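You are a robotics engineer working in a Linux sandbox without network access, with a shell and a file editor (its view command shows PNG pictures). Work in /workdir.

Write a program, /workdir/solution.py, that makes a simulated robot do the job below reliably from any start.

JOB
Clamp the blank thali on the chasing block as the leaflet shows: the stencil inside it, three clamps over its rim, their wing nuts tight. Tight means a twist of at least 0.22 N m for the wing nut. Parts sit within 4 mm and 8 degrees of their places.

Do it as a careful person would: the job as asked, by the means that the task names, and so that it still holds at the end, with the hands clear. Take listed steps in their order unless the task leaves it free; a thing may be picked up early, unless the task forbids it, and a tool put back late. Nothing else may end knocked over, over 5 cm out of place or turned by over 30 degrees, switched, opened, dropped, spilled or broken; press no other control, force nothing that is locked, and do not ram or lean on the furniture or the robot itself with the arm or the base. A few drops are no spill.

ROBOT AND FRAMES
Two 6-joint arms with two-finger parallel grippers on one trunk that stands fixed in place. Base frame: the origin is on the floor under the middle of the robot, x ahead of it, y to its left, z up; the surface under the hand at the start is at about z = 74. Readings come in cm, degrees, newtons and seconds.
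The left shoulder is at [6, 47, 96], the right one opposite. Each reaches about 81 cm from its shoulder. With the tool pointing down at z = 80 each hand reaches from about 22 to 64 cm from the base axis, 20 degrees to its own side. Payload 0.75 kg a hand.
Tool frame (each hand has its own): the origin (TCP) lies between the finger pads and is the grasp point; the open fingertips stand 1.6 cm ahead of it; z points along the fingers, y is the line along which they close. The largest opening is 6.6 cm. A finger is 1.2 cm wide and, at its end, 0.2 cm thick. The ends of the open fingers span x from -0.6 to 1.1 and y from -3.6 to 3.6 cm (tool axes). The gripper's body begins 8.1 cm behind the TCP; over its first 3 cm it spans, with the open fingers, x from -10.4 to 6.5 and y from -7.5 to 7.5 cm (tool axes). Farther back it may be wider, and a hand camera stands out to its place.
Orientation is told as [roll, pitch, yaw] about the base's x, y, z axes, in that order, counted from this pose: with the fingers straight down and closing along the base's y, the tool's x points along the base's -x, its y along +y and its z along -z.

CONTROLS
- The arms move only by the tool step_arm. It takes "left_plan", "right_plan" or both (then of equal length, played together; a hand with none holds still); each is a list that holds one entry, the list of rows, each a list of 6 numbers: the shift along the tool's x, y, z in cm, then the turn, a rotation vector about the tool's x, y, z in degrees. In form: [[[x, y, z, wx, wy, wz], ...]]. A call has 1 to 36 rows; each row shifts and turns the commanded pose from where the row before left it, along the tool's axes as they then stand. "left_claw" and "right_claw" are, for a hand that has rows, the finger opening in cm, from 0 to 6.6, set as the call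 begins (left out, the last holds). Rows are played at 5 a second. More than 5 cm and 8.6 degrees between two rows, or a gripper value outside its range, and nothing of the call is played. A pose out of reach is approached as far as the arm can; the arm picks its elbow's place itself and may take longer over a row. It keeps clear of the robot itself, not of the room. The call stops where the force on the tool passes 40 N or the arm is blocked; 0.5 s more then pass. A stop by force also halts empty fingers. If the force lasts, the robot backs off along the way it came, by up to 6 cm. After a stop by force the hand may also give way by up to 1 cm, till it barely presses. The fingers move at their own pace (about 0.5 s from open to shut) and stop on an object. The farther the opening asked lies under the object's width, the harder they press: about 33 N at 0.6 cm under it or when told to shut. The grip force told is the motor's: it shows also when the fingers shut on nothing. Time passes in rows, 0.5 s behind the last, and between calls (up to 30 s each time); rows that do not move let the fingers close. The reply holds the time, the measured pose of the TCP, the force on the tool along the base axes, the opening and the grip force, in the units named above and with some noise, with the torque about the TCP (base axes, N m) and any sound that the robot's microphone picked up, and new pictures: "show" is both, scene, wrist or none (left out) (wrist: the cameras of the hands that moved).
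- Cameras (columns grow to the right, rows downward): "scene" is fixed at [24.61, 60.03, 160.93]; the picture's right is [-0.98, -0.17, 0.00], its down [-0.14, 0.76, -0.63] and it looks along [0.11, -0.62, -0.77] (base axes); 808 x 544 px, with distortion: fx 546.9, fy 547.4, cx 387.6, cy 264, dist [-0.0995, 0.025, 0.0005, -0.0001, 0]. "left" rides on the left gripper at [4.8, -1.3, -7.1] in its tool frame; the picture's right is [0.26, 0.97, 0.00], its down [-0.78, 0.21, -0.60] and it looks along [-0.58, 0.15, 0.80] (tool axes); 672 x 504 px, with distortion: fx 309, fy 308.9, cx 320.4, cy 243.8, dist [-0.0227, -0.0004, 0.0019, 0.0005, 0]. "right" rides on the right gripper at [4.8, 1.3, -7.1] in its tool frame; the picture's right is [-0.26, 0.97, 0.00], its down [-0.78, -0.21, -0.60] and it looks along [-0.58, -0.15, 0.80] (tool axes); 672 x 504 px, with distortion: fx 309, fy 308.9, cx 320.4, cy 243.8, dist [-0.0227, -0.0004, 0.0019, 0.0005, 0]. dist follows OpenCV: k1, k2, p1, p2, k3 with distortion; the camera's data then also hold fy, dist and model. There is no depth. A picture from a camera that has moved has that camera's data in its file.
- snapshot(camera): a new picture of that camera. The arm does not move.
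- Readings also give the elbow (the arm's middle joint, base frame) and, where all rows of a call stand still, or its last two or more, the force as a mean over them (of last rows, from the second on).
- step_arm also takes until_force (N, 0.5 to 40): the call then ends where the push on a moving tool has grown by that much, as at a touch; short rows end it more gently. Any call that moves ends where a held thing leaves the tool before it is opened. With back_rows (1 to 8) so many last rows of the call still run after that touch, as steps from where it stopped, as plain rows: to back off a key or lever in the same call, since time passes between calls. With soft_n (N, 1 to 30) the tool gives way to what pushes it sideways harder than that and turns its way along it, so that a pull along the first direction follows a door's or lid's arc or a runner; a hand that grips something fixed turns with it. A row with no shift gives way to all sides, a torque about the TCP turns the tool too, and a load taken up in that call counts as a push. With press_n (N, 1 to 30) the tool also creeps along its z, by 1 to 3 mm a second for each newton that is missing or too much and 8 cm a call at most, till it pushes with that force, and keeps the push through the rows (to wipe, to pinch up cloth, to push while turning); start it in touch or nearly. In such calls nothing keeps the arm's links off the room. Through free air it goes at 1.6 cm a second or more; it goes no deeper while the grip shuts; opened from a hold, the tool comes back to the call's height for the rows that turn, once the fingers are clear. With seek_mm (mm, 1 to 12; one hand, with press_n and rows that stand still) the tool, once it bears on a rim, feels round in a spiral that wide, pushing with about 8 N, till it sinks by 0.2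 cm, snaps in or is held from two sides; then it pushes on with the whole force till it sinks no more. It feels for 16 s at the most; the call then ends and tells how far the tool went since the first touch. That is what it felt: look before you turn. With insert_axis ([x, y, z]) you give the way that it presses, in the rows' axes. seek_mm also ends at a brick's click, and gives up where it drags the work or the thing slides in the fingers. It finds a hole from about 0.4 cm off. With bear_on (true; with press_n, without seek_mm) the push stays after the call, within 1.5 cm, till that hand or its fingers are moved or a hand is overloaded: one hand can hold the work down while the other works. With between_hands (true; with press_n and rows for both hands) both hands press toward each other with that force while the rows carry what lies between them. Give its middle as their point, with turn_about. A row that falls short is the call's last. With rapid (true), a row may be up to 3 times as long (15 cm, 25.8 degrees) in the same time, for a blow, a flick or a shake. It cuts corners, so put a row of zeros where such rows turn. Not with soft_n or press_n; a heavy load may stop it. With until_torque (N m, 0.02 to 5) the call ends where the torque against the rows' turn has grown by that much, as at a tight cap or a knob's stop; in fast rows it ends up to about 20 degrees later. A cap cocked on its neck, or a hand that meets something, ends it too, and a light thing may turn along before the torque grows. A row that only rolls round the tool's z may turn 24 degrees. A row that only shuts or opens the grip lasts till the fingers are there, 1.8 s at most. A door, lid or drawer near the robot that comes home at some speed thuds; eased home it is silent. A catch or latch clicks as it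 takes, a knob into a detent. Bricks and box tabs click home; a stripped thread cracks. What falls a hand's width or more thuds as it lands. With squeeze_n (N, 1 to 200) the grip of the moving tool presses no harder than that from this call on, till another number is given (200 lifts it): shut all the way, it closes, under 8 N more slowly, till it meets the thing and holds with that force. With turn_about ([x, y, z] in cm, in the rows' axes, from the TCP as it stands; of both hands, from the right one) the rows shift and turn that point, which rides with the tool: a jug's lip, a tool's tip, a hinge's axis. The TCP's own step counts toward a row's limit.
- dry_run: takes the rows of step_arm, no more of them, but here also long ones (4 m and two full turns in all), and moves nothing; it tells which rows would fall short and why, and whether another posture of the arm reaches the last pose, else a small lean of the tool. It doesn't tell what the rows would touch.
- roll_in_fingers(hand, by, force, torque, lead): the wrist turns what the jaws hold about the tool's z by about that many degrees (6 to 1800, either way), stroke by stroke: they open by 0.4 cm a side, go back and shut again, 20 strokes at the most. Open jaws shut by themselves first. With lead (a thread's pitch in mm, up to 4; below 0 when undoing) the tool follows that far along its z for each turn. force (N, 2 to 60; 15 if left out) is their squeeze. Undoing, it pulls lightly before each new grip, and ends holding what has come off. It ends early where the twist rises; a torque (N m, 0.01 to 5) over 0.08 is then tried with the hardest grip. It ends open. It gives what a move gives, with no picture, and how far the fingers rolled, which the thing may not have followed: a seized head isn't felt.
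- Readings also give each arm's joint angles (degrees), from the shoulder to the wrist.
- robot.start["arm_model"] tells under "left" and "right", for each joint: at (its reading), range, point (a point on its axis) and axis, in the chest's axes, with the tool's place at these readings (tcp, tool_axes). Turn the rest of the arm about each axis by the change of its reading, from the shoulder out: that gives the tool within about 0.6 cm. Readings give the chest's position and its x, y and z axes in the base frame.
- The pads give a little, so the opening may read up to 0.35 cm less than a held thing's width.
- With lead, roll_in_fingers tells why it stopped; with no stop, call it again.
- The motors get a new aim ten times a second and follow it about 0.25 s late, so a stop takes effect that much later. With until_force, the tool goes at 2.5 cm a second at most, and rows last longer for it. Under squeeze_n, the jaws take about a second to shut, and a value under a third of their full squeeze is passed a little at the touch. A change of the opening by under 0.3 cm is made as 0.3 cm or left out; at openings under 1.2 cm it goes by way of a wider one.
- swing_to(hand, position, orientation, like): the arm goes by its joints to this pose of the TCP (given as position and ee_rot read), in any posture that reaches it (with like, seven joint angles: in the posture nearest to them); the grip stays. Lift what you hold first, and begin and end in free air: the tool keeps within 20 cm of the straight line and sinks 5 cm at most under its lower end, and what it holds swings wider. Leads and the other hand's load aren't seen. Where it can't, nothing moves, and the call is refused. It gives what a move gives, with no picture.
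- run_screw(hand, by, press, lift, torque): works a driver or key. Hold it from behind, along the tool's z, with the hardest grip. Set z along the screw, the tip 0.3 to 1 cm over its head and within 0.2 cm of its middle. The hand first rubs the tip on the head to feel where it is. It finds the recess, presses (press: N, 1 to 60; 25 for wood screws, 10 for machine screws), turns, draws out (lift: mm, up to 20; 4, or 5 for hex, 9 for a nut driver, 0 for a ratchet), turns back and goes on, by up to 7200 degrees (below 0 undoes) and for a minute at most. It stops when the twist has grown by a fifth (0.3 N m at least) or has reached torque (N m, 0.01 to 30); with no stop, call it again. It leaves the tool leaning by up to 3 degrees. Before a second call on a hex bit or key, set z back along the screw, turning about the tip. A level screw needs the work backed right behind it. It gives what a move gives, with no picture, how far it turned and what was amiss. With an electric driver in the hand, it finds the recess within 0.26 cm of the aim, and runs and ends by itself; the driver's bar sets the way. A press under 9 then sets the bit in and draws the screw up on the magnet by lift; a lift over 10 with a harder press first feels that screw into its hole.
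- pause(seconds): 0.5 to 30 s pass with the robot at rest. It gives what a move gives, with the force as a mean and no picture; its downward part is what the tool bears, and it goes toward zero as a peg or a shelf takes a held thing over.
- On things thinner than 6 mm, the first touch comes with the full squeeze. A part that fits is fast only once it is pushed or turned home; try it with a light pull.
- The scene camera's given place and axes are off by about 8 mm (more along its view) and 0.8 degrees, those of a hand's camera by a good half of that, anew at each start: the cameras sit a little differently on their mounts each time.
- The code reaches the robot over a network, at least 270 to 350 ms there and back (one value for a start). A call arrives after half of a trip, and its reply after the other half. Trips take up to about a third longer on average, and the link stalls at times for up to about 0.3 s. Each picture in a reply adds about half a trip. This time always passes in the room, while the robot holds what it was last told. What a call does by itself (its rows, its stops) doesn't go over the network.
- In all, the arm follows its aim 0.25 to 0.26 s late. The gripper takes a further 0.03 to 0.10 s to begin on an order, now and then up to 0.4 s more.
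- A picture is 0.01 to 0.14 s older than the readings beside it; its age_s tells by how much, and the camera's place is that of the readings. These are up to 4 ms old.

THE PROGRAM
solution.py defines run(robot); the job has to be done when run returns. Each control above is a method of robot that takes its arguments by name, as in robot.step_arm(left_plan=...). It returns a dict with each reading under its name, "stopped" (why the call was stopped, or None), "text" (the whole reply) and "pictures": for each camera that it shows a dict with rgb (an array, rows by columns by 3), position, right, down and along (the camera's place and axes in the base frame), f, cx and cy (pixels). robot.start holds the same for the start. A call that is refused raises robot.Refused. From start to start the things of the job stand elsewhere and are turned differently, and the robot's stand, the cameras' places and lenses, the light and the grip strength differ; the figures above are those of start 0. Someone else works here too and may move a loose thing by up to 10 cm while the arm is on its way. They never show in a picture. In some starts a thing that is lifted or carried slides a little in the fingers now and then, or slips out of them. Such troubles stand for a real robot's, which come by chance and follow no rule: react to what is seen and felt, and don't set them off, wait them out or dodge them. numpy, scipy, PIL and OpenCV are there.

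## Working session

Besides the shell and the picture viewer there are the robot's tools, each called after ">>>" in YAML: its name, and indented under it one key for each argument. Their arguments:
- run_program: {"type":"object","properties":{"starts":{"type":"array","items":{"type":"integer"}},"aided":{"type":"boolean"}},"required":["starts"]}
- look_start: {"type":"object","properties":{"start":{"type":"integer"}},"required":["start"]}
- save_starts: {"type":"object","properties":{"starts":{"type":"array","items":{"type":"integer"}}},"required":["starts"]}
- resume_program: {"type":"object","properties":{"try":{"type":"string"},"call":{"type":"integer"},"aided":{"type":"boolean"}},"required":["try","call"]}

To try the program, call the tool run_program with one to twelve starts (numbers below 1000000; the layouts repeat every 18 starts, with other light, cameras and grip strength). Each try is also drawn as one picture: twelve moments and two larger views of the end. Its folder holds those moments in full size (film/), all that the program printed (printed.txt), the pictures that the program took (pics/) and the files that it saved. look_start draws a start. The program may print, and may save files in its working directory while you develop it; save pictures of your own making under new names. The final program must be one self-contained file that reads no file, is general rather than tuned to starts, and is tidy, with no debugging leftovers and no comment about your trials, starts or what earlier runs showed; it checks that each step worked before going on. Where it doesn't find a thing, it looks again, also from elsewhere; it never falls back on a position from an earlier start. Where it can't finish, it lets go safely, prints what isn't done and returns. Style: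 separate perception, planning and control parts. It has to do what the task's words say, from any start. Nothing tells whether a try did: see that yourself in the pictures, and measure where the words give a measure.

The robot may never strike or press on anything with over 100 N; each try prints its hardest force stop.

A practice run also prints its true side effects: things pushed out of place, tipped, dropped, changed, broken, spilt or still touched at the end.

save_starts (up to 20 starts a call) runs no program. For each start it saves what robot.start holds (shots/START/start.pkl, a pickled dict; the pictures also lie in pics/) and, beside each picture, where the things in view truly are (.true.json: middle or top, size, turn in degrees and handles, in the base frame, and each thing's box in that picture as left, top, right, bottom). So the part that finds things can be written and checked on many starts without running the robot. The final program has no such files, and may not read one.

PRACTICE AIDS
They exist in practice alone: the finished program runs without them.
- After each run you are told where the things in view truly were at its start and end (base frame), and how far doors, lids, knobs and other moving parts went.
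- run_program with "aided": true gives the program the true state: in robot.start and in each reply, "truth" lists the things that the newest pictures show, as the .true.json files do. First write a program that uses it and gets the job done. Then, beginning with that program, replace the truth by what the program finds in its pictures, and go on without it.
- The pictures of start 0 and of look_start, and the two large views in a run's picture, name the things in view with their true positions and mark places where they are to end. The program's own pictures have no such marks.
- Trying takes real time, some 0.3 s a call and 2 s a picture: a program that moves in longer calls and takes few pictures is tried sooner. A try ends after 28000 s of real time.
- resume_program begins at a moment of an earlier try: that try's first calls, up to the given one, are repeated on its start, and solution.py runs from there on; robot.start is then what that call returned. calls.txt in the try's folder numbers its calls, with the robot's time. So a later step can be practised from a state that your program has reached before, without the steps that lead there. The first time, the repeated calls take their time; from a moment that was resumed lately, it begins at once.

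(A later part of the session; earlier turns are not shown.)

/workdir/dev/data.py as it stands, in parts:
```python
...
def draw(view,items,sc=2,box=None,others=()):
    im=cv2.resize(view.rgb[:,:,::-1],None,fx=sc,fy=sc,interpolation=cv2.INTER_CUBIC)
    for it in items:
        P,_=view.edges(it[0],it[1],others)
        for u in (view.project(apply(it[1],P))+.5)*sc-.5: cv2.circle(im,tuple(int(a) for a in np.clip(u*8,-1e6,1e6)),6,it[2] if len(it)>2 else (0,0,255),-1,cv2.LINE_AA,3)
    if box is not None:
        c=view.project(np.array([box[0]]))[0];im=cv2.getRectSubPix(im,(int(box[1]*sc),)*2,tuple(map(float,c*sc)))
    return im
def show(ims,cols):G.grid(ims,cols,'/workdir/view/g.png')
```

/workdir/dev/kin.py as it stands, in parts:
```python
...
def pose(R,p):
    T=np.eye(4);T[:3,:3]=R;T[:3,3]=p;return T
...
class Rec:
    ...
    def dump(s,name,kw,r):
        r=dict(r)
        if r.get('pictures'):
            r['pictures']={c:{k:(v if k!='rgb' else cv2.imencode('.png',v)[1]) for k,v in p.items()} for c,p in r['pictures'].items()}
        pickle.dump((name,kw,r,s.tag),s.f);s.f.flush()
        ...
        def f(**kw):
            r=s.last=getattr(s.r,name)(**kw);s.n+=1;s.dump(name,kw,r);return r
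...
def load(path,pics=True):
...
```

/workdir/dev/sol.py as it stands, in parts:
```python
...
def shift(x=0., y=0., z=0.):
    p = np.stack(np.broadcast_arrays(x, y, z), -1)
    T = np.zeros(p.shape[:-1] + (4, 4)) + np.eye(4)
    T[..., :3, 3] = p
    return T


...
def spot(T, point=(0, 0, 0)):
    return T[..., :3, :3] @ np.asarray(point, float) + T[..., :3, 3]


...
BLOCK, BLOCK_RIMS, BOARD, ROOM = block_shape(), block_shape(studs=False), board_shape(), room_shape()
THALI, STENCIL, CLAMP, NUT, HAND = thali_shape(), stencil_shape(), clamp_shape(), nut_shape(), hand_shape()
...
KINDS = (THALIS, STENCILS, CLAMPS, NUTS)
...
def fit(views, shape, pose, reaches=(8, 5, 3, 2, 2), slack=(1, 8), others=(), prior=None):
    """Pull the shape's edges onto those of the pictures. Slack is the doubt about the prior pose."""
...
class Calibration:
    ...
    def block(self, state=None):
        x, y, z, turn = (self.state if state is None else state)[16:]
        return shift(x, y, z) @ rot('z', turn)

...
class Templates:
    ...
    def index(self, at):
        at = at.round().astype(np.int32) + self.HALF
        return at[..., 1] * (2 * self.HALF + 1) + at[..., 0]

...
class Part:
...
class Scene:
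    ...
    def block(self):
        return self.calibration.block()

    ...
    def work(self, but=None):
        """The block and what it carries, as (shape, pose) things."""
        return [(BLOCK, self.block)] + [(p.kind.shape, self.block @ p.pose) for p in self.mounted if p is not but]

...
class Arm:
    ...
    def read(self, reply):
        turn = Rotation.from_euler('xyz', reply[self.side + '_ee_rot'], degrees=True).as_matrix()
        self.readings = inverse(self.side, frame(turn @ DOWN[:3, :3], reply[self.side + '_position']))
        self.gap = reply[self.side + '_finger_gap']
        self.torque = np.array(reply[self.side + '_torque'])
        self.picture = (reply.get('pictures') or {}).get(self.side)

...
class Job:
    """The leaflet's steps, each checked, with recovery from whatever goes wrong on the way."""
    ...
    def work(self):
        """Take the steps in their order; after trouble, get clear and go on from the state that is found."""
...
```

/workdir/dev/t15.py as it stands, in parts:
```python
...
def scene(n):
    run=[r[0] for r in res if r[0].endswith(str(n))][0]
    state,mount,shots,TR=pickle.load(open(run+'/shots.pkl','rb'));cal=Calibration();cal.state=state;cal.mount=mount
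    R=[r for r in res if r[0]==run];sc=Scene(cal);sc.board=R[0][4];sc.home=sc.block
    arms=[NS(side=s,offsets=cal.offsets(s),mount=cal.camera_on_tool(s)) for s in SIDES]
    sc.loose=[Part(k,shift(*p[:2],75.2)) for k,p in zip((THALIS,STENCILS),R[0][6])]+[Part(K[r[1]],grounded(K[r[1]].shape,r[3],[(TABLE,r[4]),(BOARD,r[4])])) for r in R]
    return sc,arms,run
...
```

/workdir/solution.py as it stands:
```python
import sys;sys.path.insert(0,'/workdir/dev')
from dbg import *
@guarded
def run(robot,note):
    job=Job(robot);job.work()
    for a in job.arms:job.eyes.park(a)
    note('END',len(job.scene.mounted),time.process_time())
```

```bash
cd /workdir && cat dev/x3.py dev/dbg.py dev/n.sh dev/show.py build.py; dev/n.sh 020 '.' 170 | sed -n 18,200p | cut -c1-170
```

```text
from dbg import *
@guarded
def run(robot,note):
    job=Job(robot);job.work()
    for a in job.arms:job.eyes.park(a)
    note('END',len(job.scene.mounted),time.process_time())
import sol,kin,pickle,time,traceback
from sol import *
np.set_printoptions(precision=2,suppress=True,linewidth=170)
def setup(robot,quiet=()):
    robot=kin.Rec(robot);log=open('notes.txt','w')
    def note(*w):
        s=f"{robot.n} "+' '.join(f'{x:.2f}' if isinstance(x,float) else str(x) for x in w)
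        print(s,file=log,flush=True)
        if str(w[0]).isupper():print(s)
    sol.note=note
    return robot,note
def tr(robot,name):
    return [(np.round(t['centre'],2).tolist(),t.get('yaw'),t.get('tilt')) for t in robot.last.get('truth',[]) if t['name']==name]
def guarded(f):
    def run(robot):
        robot,note=setup(robot)
        try:f(robot,note)
        except Exception as e:note('CRASH',repr(e)[:300],[(x.name,x.lineno) for x in traceback.extract_tb(e.__traceback__)][1:])
    return run
# n.sh run-glob [grep-pattern] : notes of a run
for d in /workdir/runs/$1*; do echo "== ${d##*/}"; grep -E "${2:-.}" $d/notes.txt | sed 's/  */ /g; s/\[ /[/g' | cut -c1-${3:-200}; done
import sys;sys.path.insert(0,'/workdir/dev')
from kin import *;from grid import grid
import glob
# show.py run cols scale n[:cam][:x0,y0,x1,y1] ...
run=glob.glob(f'/workdir/runs/{sys.argv[1]}*')[0];L=load(run);ims=[]
for a in sys.argv[4:]:
    a=a.split(':');a[0]=str(next(i for i in range(int(a[0]),-1,-1) if L[i][2].get('pictures')));P=L[int(a[0])][2]['pictures'];c=[k for k in P if len(a)<2 or k.startswith(a[1])][0]
    i=P[c]['rgb'][:,:,::-1].copy()
    if len(a)>2:x0,y0,x1,y1=map(int,a[2].split(','));i=i[y0:y1,x0:x1].copy()
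    i=cv2.resize(i,None,fx=float(sys.argv[3]),fy=float(sys.argv[3]),interpolation=cv2.INTER_CUBIC if float(sys.argv[3])>1 else cv2.INTER_AREA)
    cv2.putText(i,a[0],(3,18),0,.6,(0,0,255),2);ims.append(i)
grid(ims,int(sys.argv[2]),'/workdir/view/g.png')
import sys,glob
# build.py [devscript]  -> solution.py (final if no devscript is given); always refreshes dev/sol.py
src='\n\n\n'.join(open(f).read().strip('\n') for f in sorted(glob.glob('/workdir/src/*.py')))+'\n'
open('/workdir/dev/sol.py','w').write(src)
if len(sys.argv)>1:
    open('/workdir/solution.py','w').write("import sys;sys.path.insert(0,'/workdir/dev')\n"+open(sys.argv[1]).read())
else: open('/workdir/solution.py','w').write(src)
50 inspect wing nut [43. 24.5 75.79] 0.64 [42.85 25.44 76.35] 93.72
53 inspect wing nut [37. 15.25 75.79] 0.67 [38.13 15. 76.68] 114.80
53 PLAN thali left 0.45 seated True turn 0 at [58.86 26.21 76.08] 0.13 width 0.20 leans 24.09 24.00
54 pre 0.36 [-0.32 0.05 -0.81]
54 TROUBLE the thali is no longer there
66 inspect thali [59. 26.25 75.99] 0.62 [58.96 26.2 75.58] 0.53
66 PLAN thali left 0.45 seated True turn 0 at [58.95 26.2 76.28] 0.53 width 0.20 leans 23.84 23.48
68 pre 0.67 [-0.18 -0.03 0.07]
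71 down [-0.06 0.13 -0.04]
72 gap 0.28 0.20
73 grip 0.67 0.26 [-0.32 0.19 -1.09 5.09 4.22 2.34]
73 mount 0.30 None
74 grip 0.54 0.28 [-0.14 0. 0.11 0.28 1.09 0. ]
74 block 0.79 38 [-0.04 0.05 -0.08 -0.03 -0.5 -0.98]
74 aim [0.02 0.47 6.25 0.53 1.59 -0.01]
81 grip 0.62 0.28 [0.09 0.02 -0.19 0.5 -0.55 0. ]
81 block 0.66 47 [-0.11 0.03 -0.12 -0.8 -0.61 0.61]
81 aim [0.22 0.04 1.07 0.99 -0.13 0. ]
86 grip 0.62 0.28 [0. 0. -0. 0.01 0.07 -0. ]
86 block 0.67 47 [-0.07 -0. 0. -0.54 -0.74 0.55]
86 aim [0.05 -0.03 1.24 -0.71 -0.06 -0. ]
87 lower 0.55 [0.24 -0.05 -0.02]
88 lower -0.10 [0.06 -0.06 -0.3 ]
89 grip 0.63 0.28 [-0.03 -0. 0.06 -0.12 0.28 -0. ]
89 block 0.68 51 [-0.16 0.02 0.09 0.59 -1.28 1.41]
89 aim [0.04 0.2 0.21 -1.48 -0.13 -0. ]
93 SEAT thali 0.58 [0.01 0.03 0.17 1.14 -1.13 0. ]
93 TROUBLE the thali sits askew
95 PLAN thali right 0.01 seated True turn 0 at [50.88 -3.44 81.32] 1.76 width 0.20 leans 2.88 1.84
97 pre 0.85 [0.02 -0.06 0.23]
99 down [0.01 0.05 0.09]
100 gap 0.18 0.20
101 grip 0.50 0.18 [0.11 -0.04 -0. 0.27 0.95 -0. ]
101 mount 0.02 None
102 grip 0.50 0.18 [0.02 -0.01 -0.01 0.34 0.07 -0. ]
102 block 0.66 19 [0.05 -0.1 -0.07 -1.61 -0.58 -2.21]
102 aim [-0.07 -0.18 5.92 0.83 1.65 -0.01]
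105 grip 0.70 0.18 [0.04 0.01 0.14 2.51 -0.62 0.38]
105 block 0.55 27 [0.03 -0.15 -0.07 -0.25 -0.18 -0.02]
105 aim [-0.05 0.17 1.42 1.77 -1.81 0.03]
113 grip 0.72 0.18 [-0.04 0.01 0.02 -0.65 0.45 0. ]
113 block 0.60 17 [0.35 0.06 0.31 1.26 1.7 1.11]
113 aim [-0.38 -0.21 1.02 -0.27 -1.97 -0. ]
116 grip 0.70 0.18 [-0.02 0.02 -0. -0.15 -0.02 -0. ]
116 block 0.59 22 [-0.11 -0.2 -0.2 -0.32 -0.98 0.04]
116 aim [0.45 0.62 1.65 -0.51 3.11 0.01]
117 lower 0.55 [-0.19 0.04 -0.18]
118 lower -0.10 [-0.2 0.07 -0.45]
119 lower -0.10 [-0.18 0.02 -0.61]
120 lower -0.10 [-0.18 0.03 -0.44]
121 lower -0.10 [-0.16 -0.01 -0.52]
122 lower -0.10 [-0.14 0.03 -0.45]
123 lower -0.10 [-0.14 0. -0.63]
124 lower -0.10 [-0.15 -0.08 -0.68]
125 grip 0.75 0.19 [0.01 -0.04 0.04 -0.35 1.48 0. ]
125 block 0.60 20 [0. -0.2 -0.14 -0.24 -0.2 -0.16]
125 aim [-0.04 0.01 0.64 0.87 0.52 -0. ]
128 grip 0.72 0.18 [-0.01 0.02 -0.01 -0.12 -0.44 -0. ]
128 block 0.61 21 [-0. -0.16 -0.13 -0.08 -0.16 -0.02]
128 aim [-0.01 0.02 1.04 -0.15 -0.72 -0. ]
129 lower 0.55 [0.01 0.03 -0.04]
130 lower -0.10 [-0.08 -0.01 -0.42]
131 grip 0.76 0.22 [-0.04 -0. 0.02 0.02 0.88 -0. ]
131 block 0.60 20 [0.09 -0.1 -0.05 -0.31 -0.01 -0.16]
131 aim [-0.03 -0.04 0.31 0.63 0.71 -0. ]
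140 grip 0.61 0.18 [-0. -0.7 -1.45 -14.98 0.36 -2.09]
140 block 0.59 21 [0.07 -0.07 0.02 -0.4 -0.11 -0.11]
140 aim [0.03 -0.71 -0.34 -14.89 0.33 0.04]
144 grip 0.64 0.18 [0.07 -0.06 0.06 -1.46 -1.09 0. ]
144 block 0.48 23 [0.02 0.07 0.09 2.31 0.33 1.08]
144 aim [-0.1 0.06 1.13 -2.93 -3.18 -0.08]
146 grip 0.71 0.18 [-0. -0.01 -0.04 -0.6 -0.54 0. ]
146 block 0.62 23 [-0.04 0.03 0. 1.12 -0.54 -0.34]
146 aim [0.25 0.04 1.16 -0.27 0.96 0. ]
147 lower 0.55 [-0.13 0.14 -0.43]
148 lower 0.55 [0.01 -0.05 -0.43]
149 lower 0.55 [0.01 -0.09 -0.45]
150 lower 0.55 [-0.1 -0.18 -0.45]
151 lower 0.55 [0.21 0.05 -0.41]
152 lower -0.10 [-0.03 -0.11 -0.94]
153 lower -0.10 [-0.05 -0.12 -0.94]
154 lower -0.10 [-0.07 -0.11 -0.93]
155 lower -0.10 [-0.13 -0.16 -0.92]
156 lower -0.10 [-0.11 -0.12 -0.9 ]
157 lower -0.10 [-0.1 -0.05 -0.95]
158 lower -0.10 [-0.08 -0.02 -0.95]
159 grip 0.79 0.18 [0. -0. -0.03 -0.19 -0.11 0. ]
159 block 0.51 22 [0.02 0.23 0.22 1.74 -0.1 0.56]
159 aim [0.03 -0.04 0.81 1.3 -0.75 0.01]
165 grip 0.80 0.18 [0.03 -0.01 -0.04 -0.07 -0.18 0. ]
165 block 0.71 22 [0.05 -0.13 0.06 -0.71 -0.3 -0.29]
165 aim [-0.14 0.06 1.37 1.59 1.33 -0.02]
173 grip 0.80 0.18 [-0. -0. -0.01 -0.16 -0.02 -0. ]
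173 block 0.65 23 [0.08 -0.1 0.02 -1.02 0.49 -0.68]
173 aim [-0.04 -0.11 1.37 0.79 -0.57 0. ]
175 grip 0.80 0.18 [0.01 -0. -0.02 -0.1 -0.13 0. ]
175 block 0.60 24 [-0.07 0.07 -0.19 0.01 0.74 1.71]
175 aim [0.21 -0.01 1.36 -0.54 -1.04 -0. ]
176 lower 0.55 [-0.12 0.08 -0.18]
177 lower -0.10 [-0.19 -0.06 -0.79]
178 lower -0.10 [-0.18 -0.07 -0.77]
179 lower -0.10 [-0.16 -0.08 -0.77]
180 lower -0.10 [-0.16 -0.1 -0.79]
181 lower -0.10 [0.41 0.04 -0.78]
182 lower -0.10 [-0.04 -0.19 -0.78]
183 lower -0.10 [-0.08 -0.22 -0.76]
184 grip 0.81 0.18 [0.02 -0.02 -0.01 -0.25 -0.18 0. ]
184 block 0.54 23 [0.06 0.18 0.06 0.42 0.03 1.32]
184 aim [-0.1 0.12 0.55 0.1 -0.01 0. ]
184 TROUBLE the thali does not go onto its seat
186 STUCK
200 TROUBLE no thali within reach
216 TROUBLE no thali within reach
232 TROUBLE no thali within reach
248 TROUBLE no thali within reach
264 TROUBLE no thali within reach
267 END 0 50.32
```

```bash
cd /workdir && python3 dev/show.py 020 3 0.75 54 74 89 92 93 102 125 131 184 && ls runs/020*/ && cat dev/kin.py | head -60 && cat dev/data.py
```

```text
calls.txt
film
film.png
log.pkl
notes.txt
pics
printed.txt
solution.py
import numpy as np, pickle, cv2
from scipy.spatial.transform import Rotation as Rot
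np.set_printoptions(precision=2,suppress=True,linewidth=170)
DOWN=np.diag([-1.,1,-1])
def rot(rpy): return Rot.from_euler('xyz',rpy,degrees=True).as_matrix()@DOWN
def rv(v): return cv2.Rodrigues(np.radians(np.array(v,float)))[0]
def rvec(R): return Rot.from_matrix(R).as_rotvec(degrees=True)
def pose(R,p):
    T=np.eye(4);T[:3,:3]=R;T[:3,3]=p;return T
inv=np.linalg.inv
def Rz(a):
    c,s=np.cos(np.radians(a)),np.sin(np.radians(a));return np.array([[c,-s,0],[s,c,0],[0,0,1.]])
def Ry(a):
    c,s=np.cos(np.radians(a)),np.sin(np.radians(a));return np.array([[c,0,s],[0,1.,0],[-s,0,c]])
def Rx(a):
    c,s=np.cos(np.radians(a)),np.sin(np.radians(a));return np.array([[1.,0,0],[0,c,-s],[0,s,c]])
J=[0,1,3,4,5,6]
SG={'left':-1,'right':1}
def wrap(a): return (a+180)%360-180
def fk(h,q):
    s=SG[h];R=Rz(s*q[0])@Ry(q[1]);p=np.array([6,-47.*s,96])+R@[5.955,0,30];R=R@Ry(q[2]);p=p+R@[0,0,30]
    R=R@Rz(s*q[3])@Ry(q[4])@Rz(s*q[5]);return pose(R,p+R[:,2]*19.98)
def ik(h,T):
    s=SG[h];w=T[:3,3]-19.98*T[:3,2]-[6,-47.*s,96];L=np.hypot(5.955,30);o=np.degrees(np.arctan2(5.955,30));d=np.linalg.norm(w)
    c=(d*d-L*L-900)/(60*L)
    if abs(c)>1:return None
    e=np.arccos(c);q1=np.degrees(np.arctan2(w[1],w[0]))
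    q2=np.degrees(np.arctan2(np.hypot(w[0],w[1]),w[2])-np.arctan2(30*np.sin(e),L+30*np.cos(e)))-o;q3=np.degrees(e)+o
    M=(Rz(q1)@Ry(q2+q3)).T@T[:3,:3]
    return np.array([s*q1,q2,q3,s*np.degrees(np.arctan2(M[1,2],M[0,2])),np.degrees(np.arccos(M[2,2])),s*np.degrees(np.arctan2(M[2,1],-M[2,0]))])
def meas(r,h): return pose(rot(r[h+'_ee_rot']),r[h+'_position'])
def joints(r,h): return np.array(r[h+'_joint angles'])[J]
class Rec:
    def __init__(s,robot):
        s.r=robot;s.start=robot.start;s.Refused=robot.Refused;s.f=open('log.pkl','wb');s.n=0;s.tag=None;s.dump('start',{},robot.start)
    def dump(s,name,kw,r):
        r=dict(r)
        if r.get('pictures'):
            r['pictures']={c:{k:(v if k!='rgb' else cv2.imencode('.png',v)[1]) for k,v in p.items()} for c,p in r['pictures'].items()}
        pickle.dump((name,kw,r,s.tag),s.f);s.f.flush()
    def __getattr__(s,name):
        def f(**kw):
            r=s.last=getattr(s.r,name)(**kw);s.n+=1;s.dump(name,kw,r);return r
        return f
def load(path,pics=True):
    out=[]
    with open(path+'/log.pkl','rb') as f:
        while True:
            try:e=pickle.load(f)
            except EOFError:return out
            if pics:
                for p in (e[2].get('pictures') or {}).values():p['rgb']=cv2.imdecode(p['rgb'],1)
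            out.append(e)
def look(d,roll=0):
    """tool rotation with z along d, by the least turn from straight down"""
    d=np.array(d,float);d/=np.linalg.norm(d);a=np.cross([0,0,-1.],d);n=np.linalg.norm(a)
    return (rv(a/n*np.degrees(np.arctan2(n,-d[2]))) if n>1e-9 else np.eye(3))@Rz(roll)@DOWN
class Arm:
    def __init__(s,robot,h):
        s.robot=robot;s.h=h;s.r=robot.start;s.cmd=meas(s.r,h)
from sol import *
import kin,pickle,glob,grid as G
np.set_printoptions(precision=2,suppress=True,linewidth=170)
RUNS=sorted(glob.glob('/workdir/runs/01[456]_start*'))
def loadrun(run):
    L=kin.load(run);state,mount,shots,TR=pickle.load(open(run+'/shots.pkl','rb'));cal=Calibration();cal.state=state;cal.mount=mount;V=[]
    for n,side,q,tag in shots:
        v=View(L[n][2]['pictures'][side],cal.camera(side,q));v.hidden=v.silhouette(finger_shape(6.6),v.pose@inv(mount[side]),4);v.tag=tag;v.side=side;V.append(v)
    b=TR['chasing block'][0];B=cal.block();t=shift(*b['centre'][:2],75.2)@rot('z',b['yaw']+90);t=t@rot('z',120*round(yaw(inv(t)@B)/120))
    return cal,V,TR,B@inv(t)
def draw(view,items,sc=2,box=None,others=()):
    im=cv2.resize(view.rgb[:,:,::-1],None,fx=sc,fy=sc,interpolation=cv2.INTER_CUBIC)
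    for it in items:
        P,_=view.edges(it[0],it[1],others)
        for u in (view.project(apply(it[1],P))+.5)*sc-.5: cv2.circle(im,tuple(int(a) for a in np.clip(u*8,-1e6,1e6)),6,it[2] if len(it)>2 else (0,0,255),-1,cv2.LINE_AA,3)
    if box is not None:
        c=view.project(np.array([box[0]]))[0];im=cv2.getRectSubPix(im,(int(box[1]*sc),)*2,tuple(map(float,c*sc)))
    return im
def show(ims,cols):G.grid(ims,cols,'/workdir/view/g.png')
```

View /workdir/view/g.png

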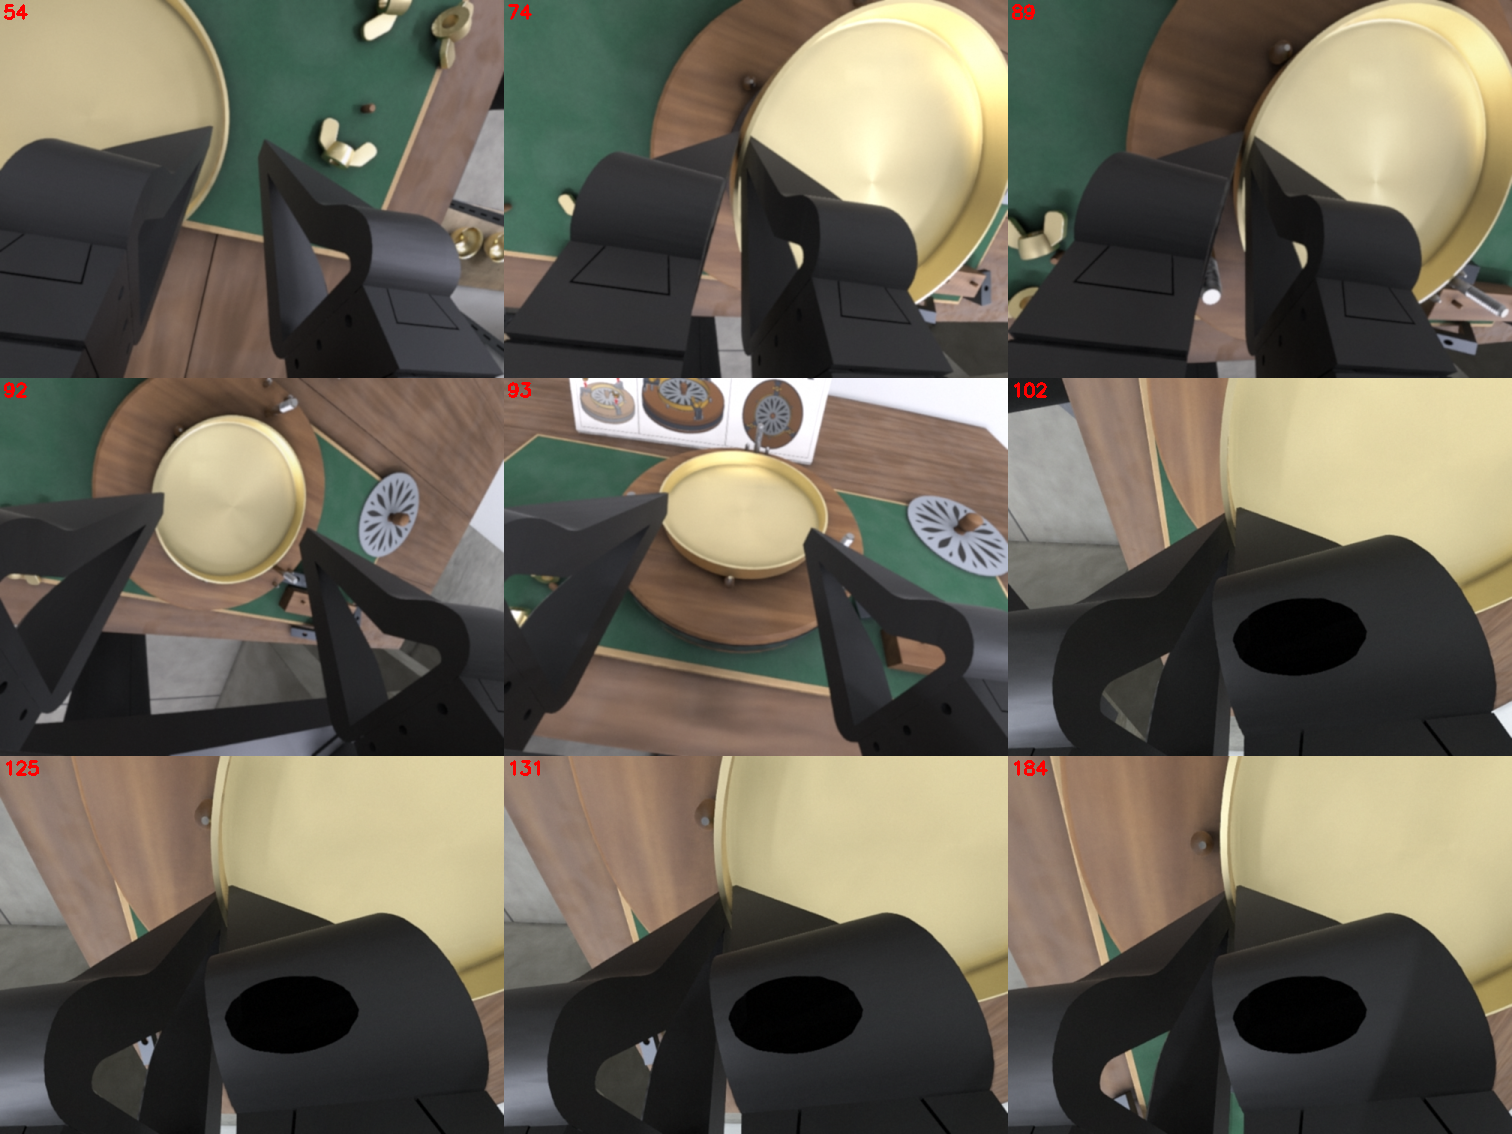

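```bash
cd /workdir && cat > dev/dbg.py <<'EOF'
import sol,kin,pickle,time,traceback
from sol import *
np.set_printoptions(precision=2,suppress=True,linewidth=170)
def snap(job):
    s=job.scene;c=s.calibration;P=lambda L:[(KINDS.index(p.kind),p.pose.copy(),p.stud,p.tight) for p in L]
    return dict(state=c.state.copy(),doubt=c.doubt.copy(),mount=dict(c.mount),cast={a.side:a.cast for a in job.arms},board=s.board,home=s.home,loose=P(s.loose),mounted=P(s.mounted),
        held={a.side:(KINDS.index(a.load.kind),a.load.pose.copy(),a.load.width,a.load.opening) for a in job.arms if getattr(a,'load',None)})
def setup(robot,quiet=()):
    robot=kin.Rec(robot);log=open('notes.txt','w');sf=open('snap.pkl','wb');robot.job=None
    def note(*w):
        s=f"{robot.n} "+' '.join(f'{x:.2f}' if isinstance(x,float) else str(x) for x in w)
        print(s,file=log,flush=True)
        if str(w[0]).isupper() and w[0] in getattr(sol,'LOUD',(w[0],)):print(s)
        if robot.job:pickle.dump((robot.n,snap(robot.job)),sf);sf.flush()
    sol.note=note
    return robot,note
def tr(robot,name):
    return [(np.round(t['centre'],2).tolist(),t.get('yaw'),t.get('tilt')) for t in robot.last.get('truth',[]) if t['name']==name]
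def guarded(f):
    def run(robot):
        robot,note=setup(robot)
        try:f(robot,note)
        except Exception as e:note('CRASH',repr(e)[:300],[(x.name,x.lineno) for x in traceback.extract_tb(e.__traceback__)][1:])
    return run
EOF
cat > dev/ld.py <<'EOF'
"""Run(glob): .at(n) -> Job with the state noted at call n and the readings of that call; .view(n)."""
import sys;sys.path.insert(0,'/workdir/dev')
from data import *
import sol
class Run:
    def __init__(s,g):
        s.dir=sorted(glob.glob(f'/workdir/runs/{g}*'))[0];s.L=kin.load(s.dir,False);s.S=[]
        with open(s.dir+'/snap.pkl','rb') as f:
            while True:
                try:s.S.append(pickle.load(f))
                except EOFError:break
        s.start=s.reply(0)
    def reply(s,n):
        r=dict(s.L[n][2])
        if r.get('pictures'):r['pictures']={c:dict(p,rgb=cv2.imdecode(p['rgb'],1)) for c,p in r['pictures'].items()}
        return r
    def at(s,n,k=0,state=None):
        m=state or n
        c=[x for i,x in s.S if i==m];x=c[min(k,len(c)-1)] if c else ([x for i,x in s.S if i<m] or [s.S[0][1]])[-1]
        job=Job(s);sc=job.scene;cal=sc.calibration;cal.state,cal.doubt,cal.mount=x['state'].copy(),x['doubt'].copy(),x['mount']
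        sc.board,sc.home=x['board'],x['home'];sc.loose,sc.mounted=([Part(KINDS[k],*r) for k,*r in x[w]] for w in ('loose','mounted'))
        for a in job.arms:
            a.read(s.reply(n));a.cast=x['cast'][a.side];a.aim=a.readings
            if a.side in x['held']:k,*r=x['held'][a.side];a.load=Load(KINDS[k],*r)
        return job
    def view(s,n,state=None,side=None):
        job=s.at(n,state=state);a=[a for a in job.arms if a.picture is not None and side in (None,a.side)][0];v=job.rig.view(a);v.side=a.side;v.arm=a;return v
    def truth(s,n,name=None):
        return [t for t in s.L[n][2].get('truth',[]) if name is None or name in t['name']]
EOF
cat > dev/rp.py <<'EOF'
import sys,os;sys.path.insert(0,'/workdir/dev')
from dbg import *
import glob
d=glob.glob('/workdir/runs/020*')[0];L=kin.load(d);os.makedirs('/tmp/rp',exist_ok=True);os.chdir('/tmp/rp')
class R:
    Refused=KeyError;start=L[0][2];n=0
    def step_arm(s,**k):s.n+=1;return L[s.n][2]
@guarded
def run(robot,note):
    job=robot.job=Job(robot);job.work()
run(R());os.system(f'cp snap.pkl {d}/')
EOF
sed -i 's/job=Job(robot)/job=robot.job=Job(robot)/' dev/x3.py; python3 build.py dev/x3.py; python3 dev/rp.py | tail -3
cat > dev/t16.py <<'EOF'
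from ld import *
r=Run('020');print(r.truth(93,'thali'),r.truth(93,'block'))
ims=[]
for n in (92,93):
    v=r.view(n);j=r.at(n);B=fit([v],BLOCK,j.scene.block,(4,3,2),(.3,1),[(THALI,j.scene.block@shift(z=4.8))]).pose
    t=r.truth(93,'thali')[0]['centre'];b=r.truth(93,'block')[0]['centre']
    T=shift(t[0]-b[0],t[1]-b[1],4.8)@B
    ims.append(draw(v,[(THALI,T)],3.4,(spot(T,(0,0,1)),260)))
show(ims,2)
EOF
cd dev && python3 t16.py
```

```text
232 TROUBLE no thali within reach
248 TROUBLE no thali within reach
264 TROUBLE no thali within reach
[{'name': 'blank brass thali', 'centre': [51.0, -3.7, 81.0], 'size': [17.0, 17.0, 2.0], 'yaw': -139.0, 'tilt': 0, 'foot_top_z': [80.0, 82.0]}] [{'name': 'chasing block', 'centre': [51.0, -3.8, 79.9], 'size': [27.0, 27.0, 9.4], 'yaw': -92.0, 'tilt': 0, 'foot_top_z': [75.2, 84.6]}, {'name': 'chasing block leaflet', 'centre': [81.1, 6.7, 87.3], 'size': [42.0, 19.3, 26.5], 'yaw': -88.0, 'tilt': 0, 'foot_top_z': [74.0, 100.5]}]
```

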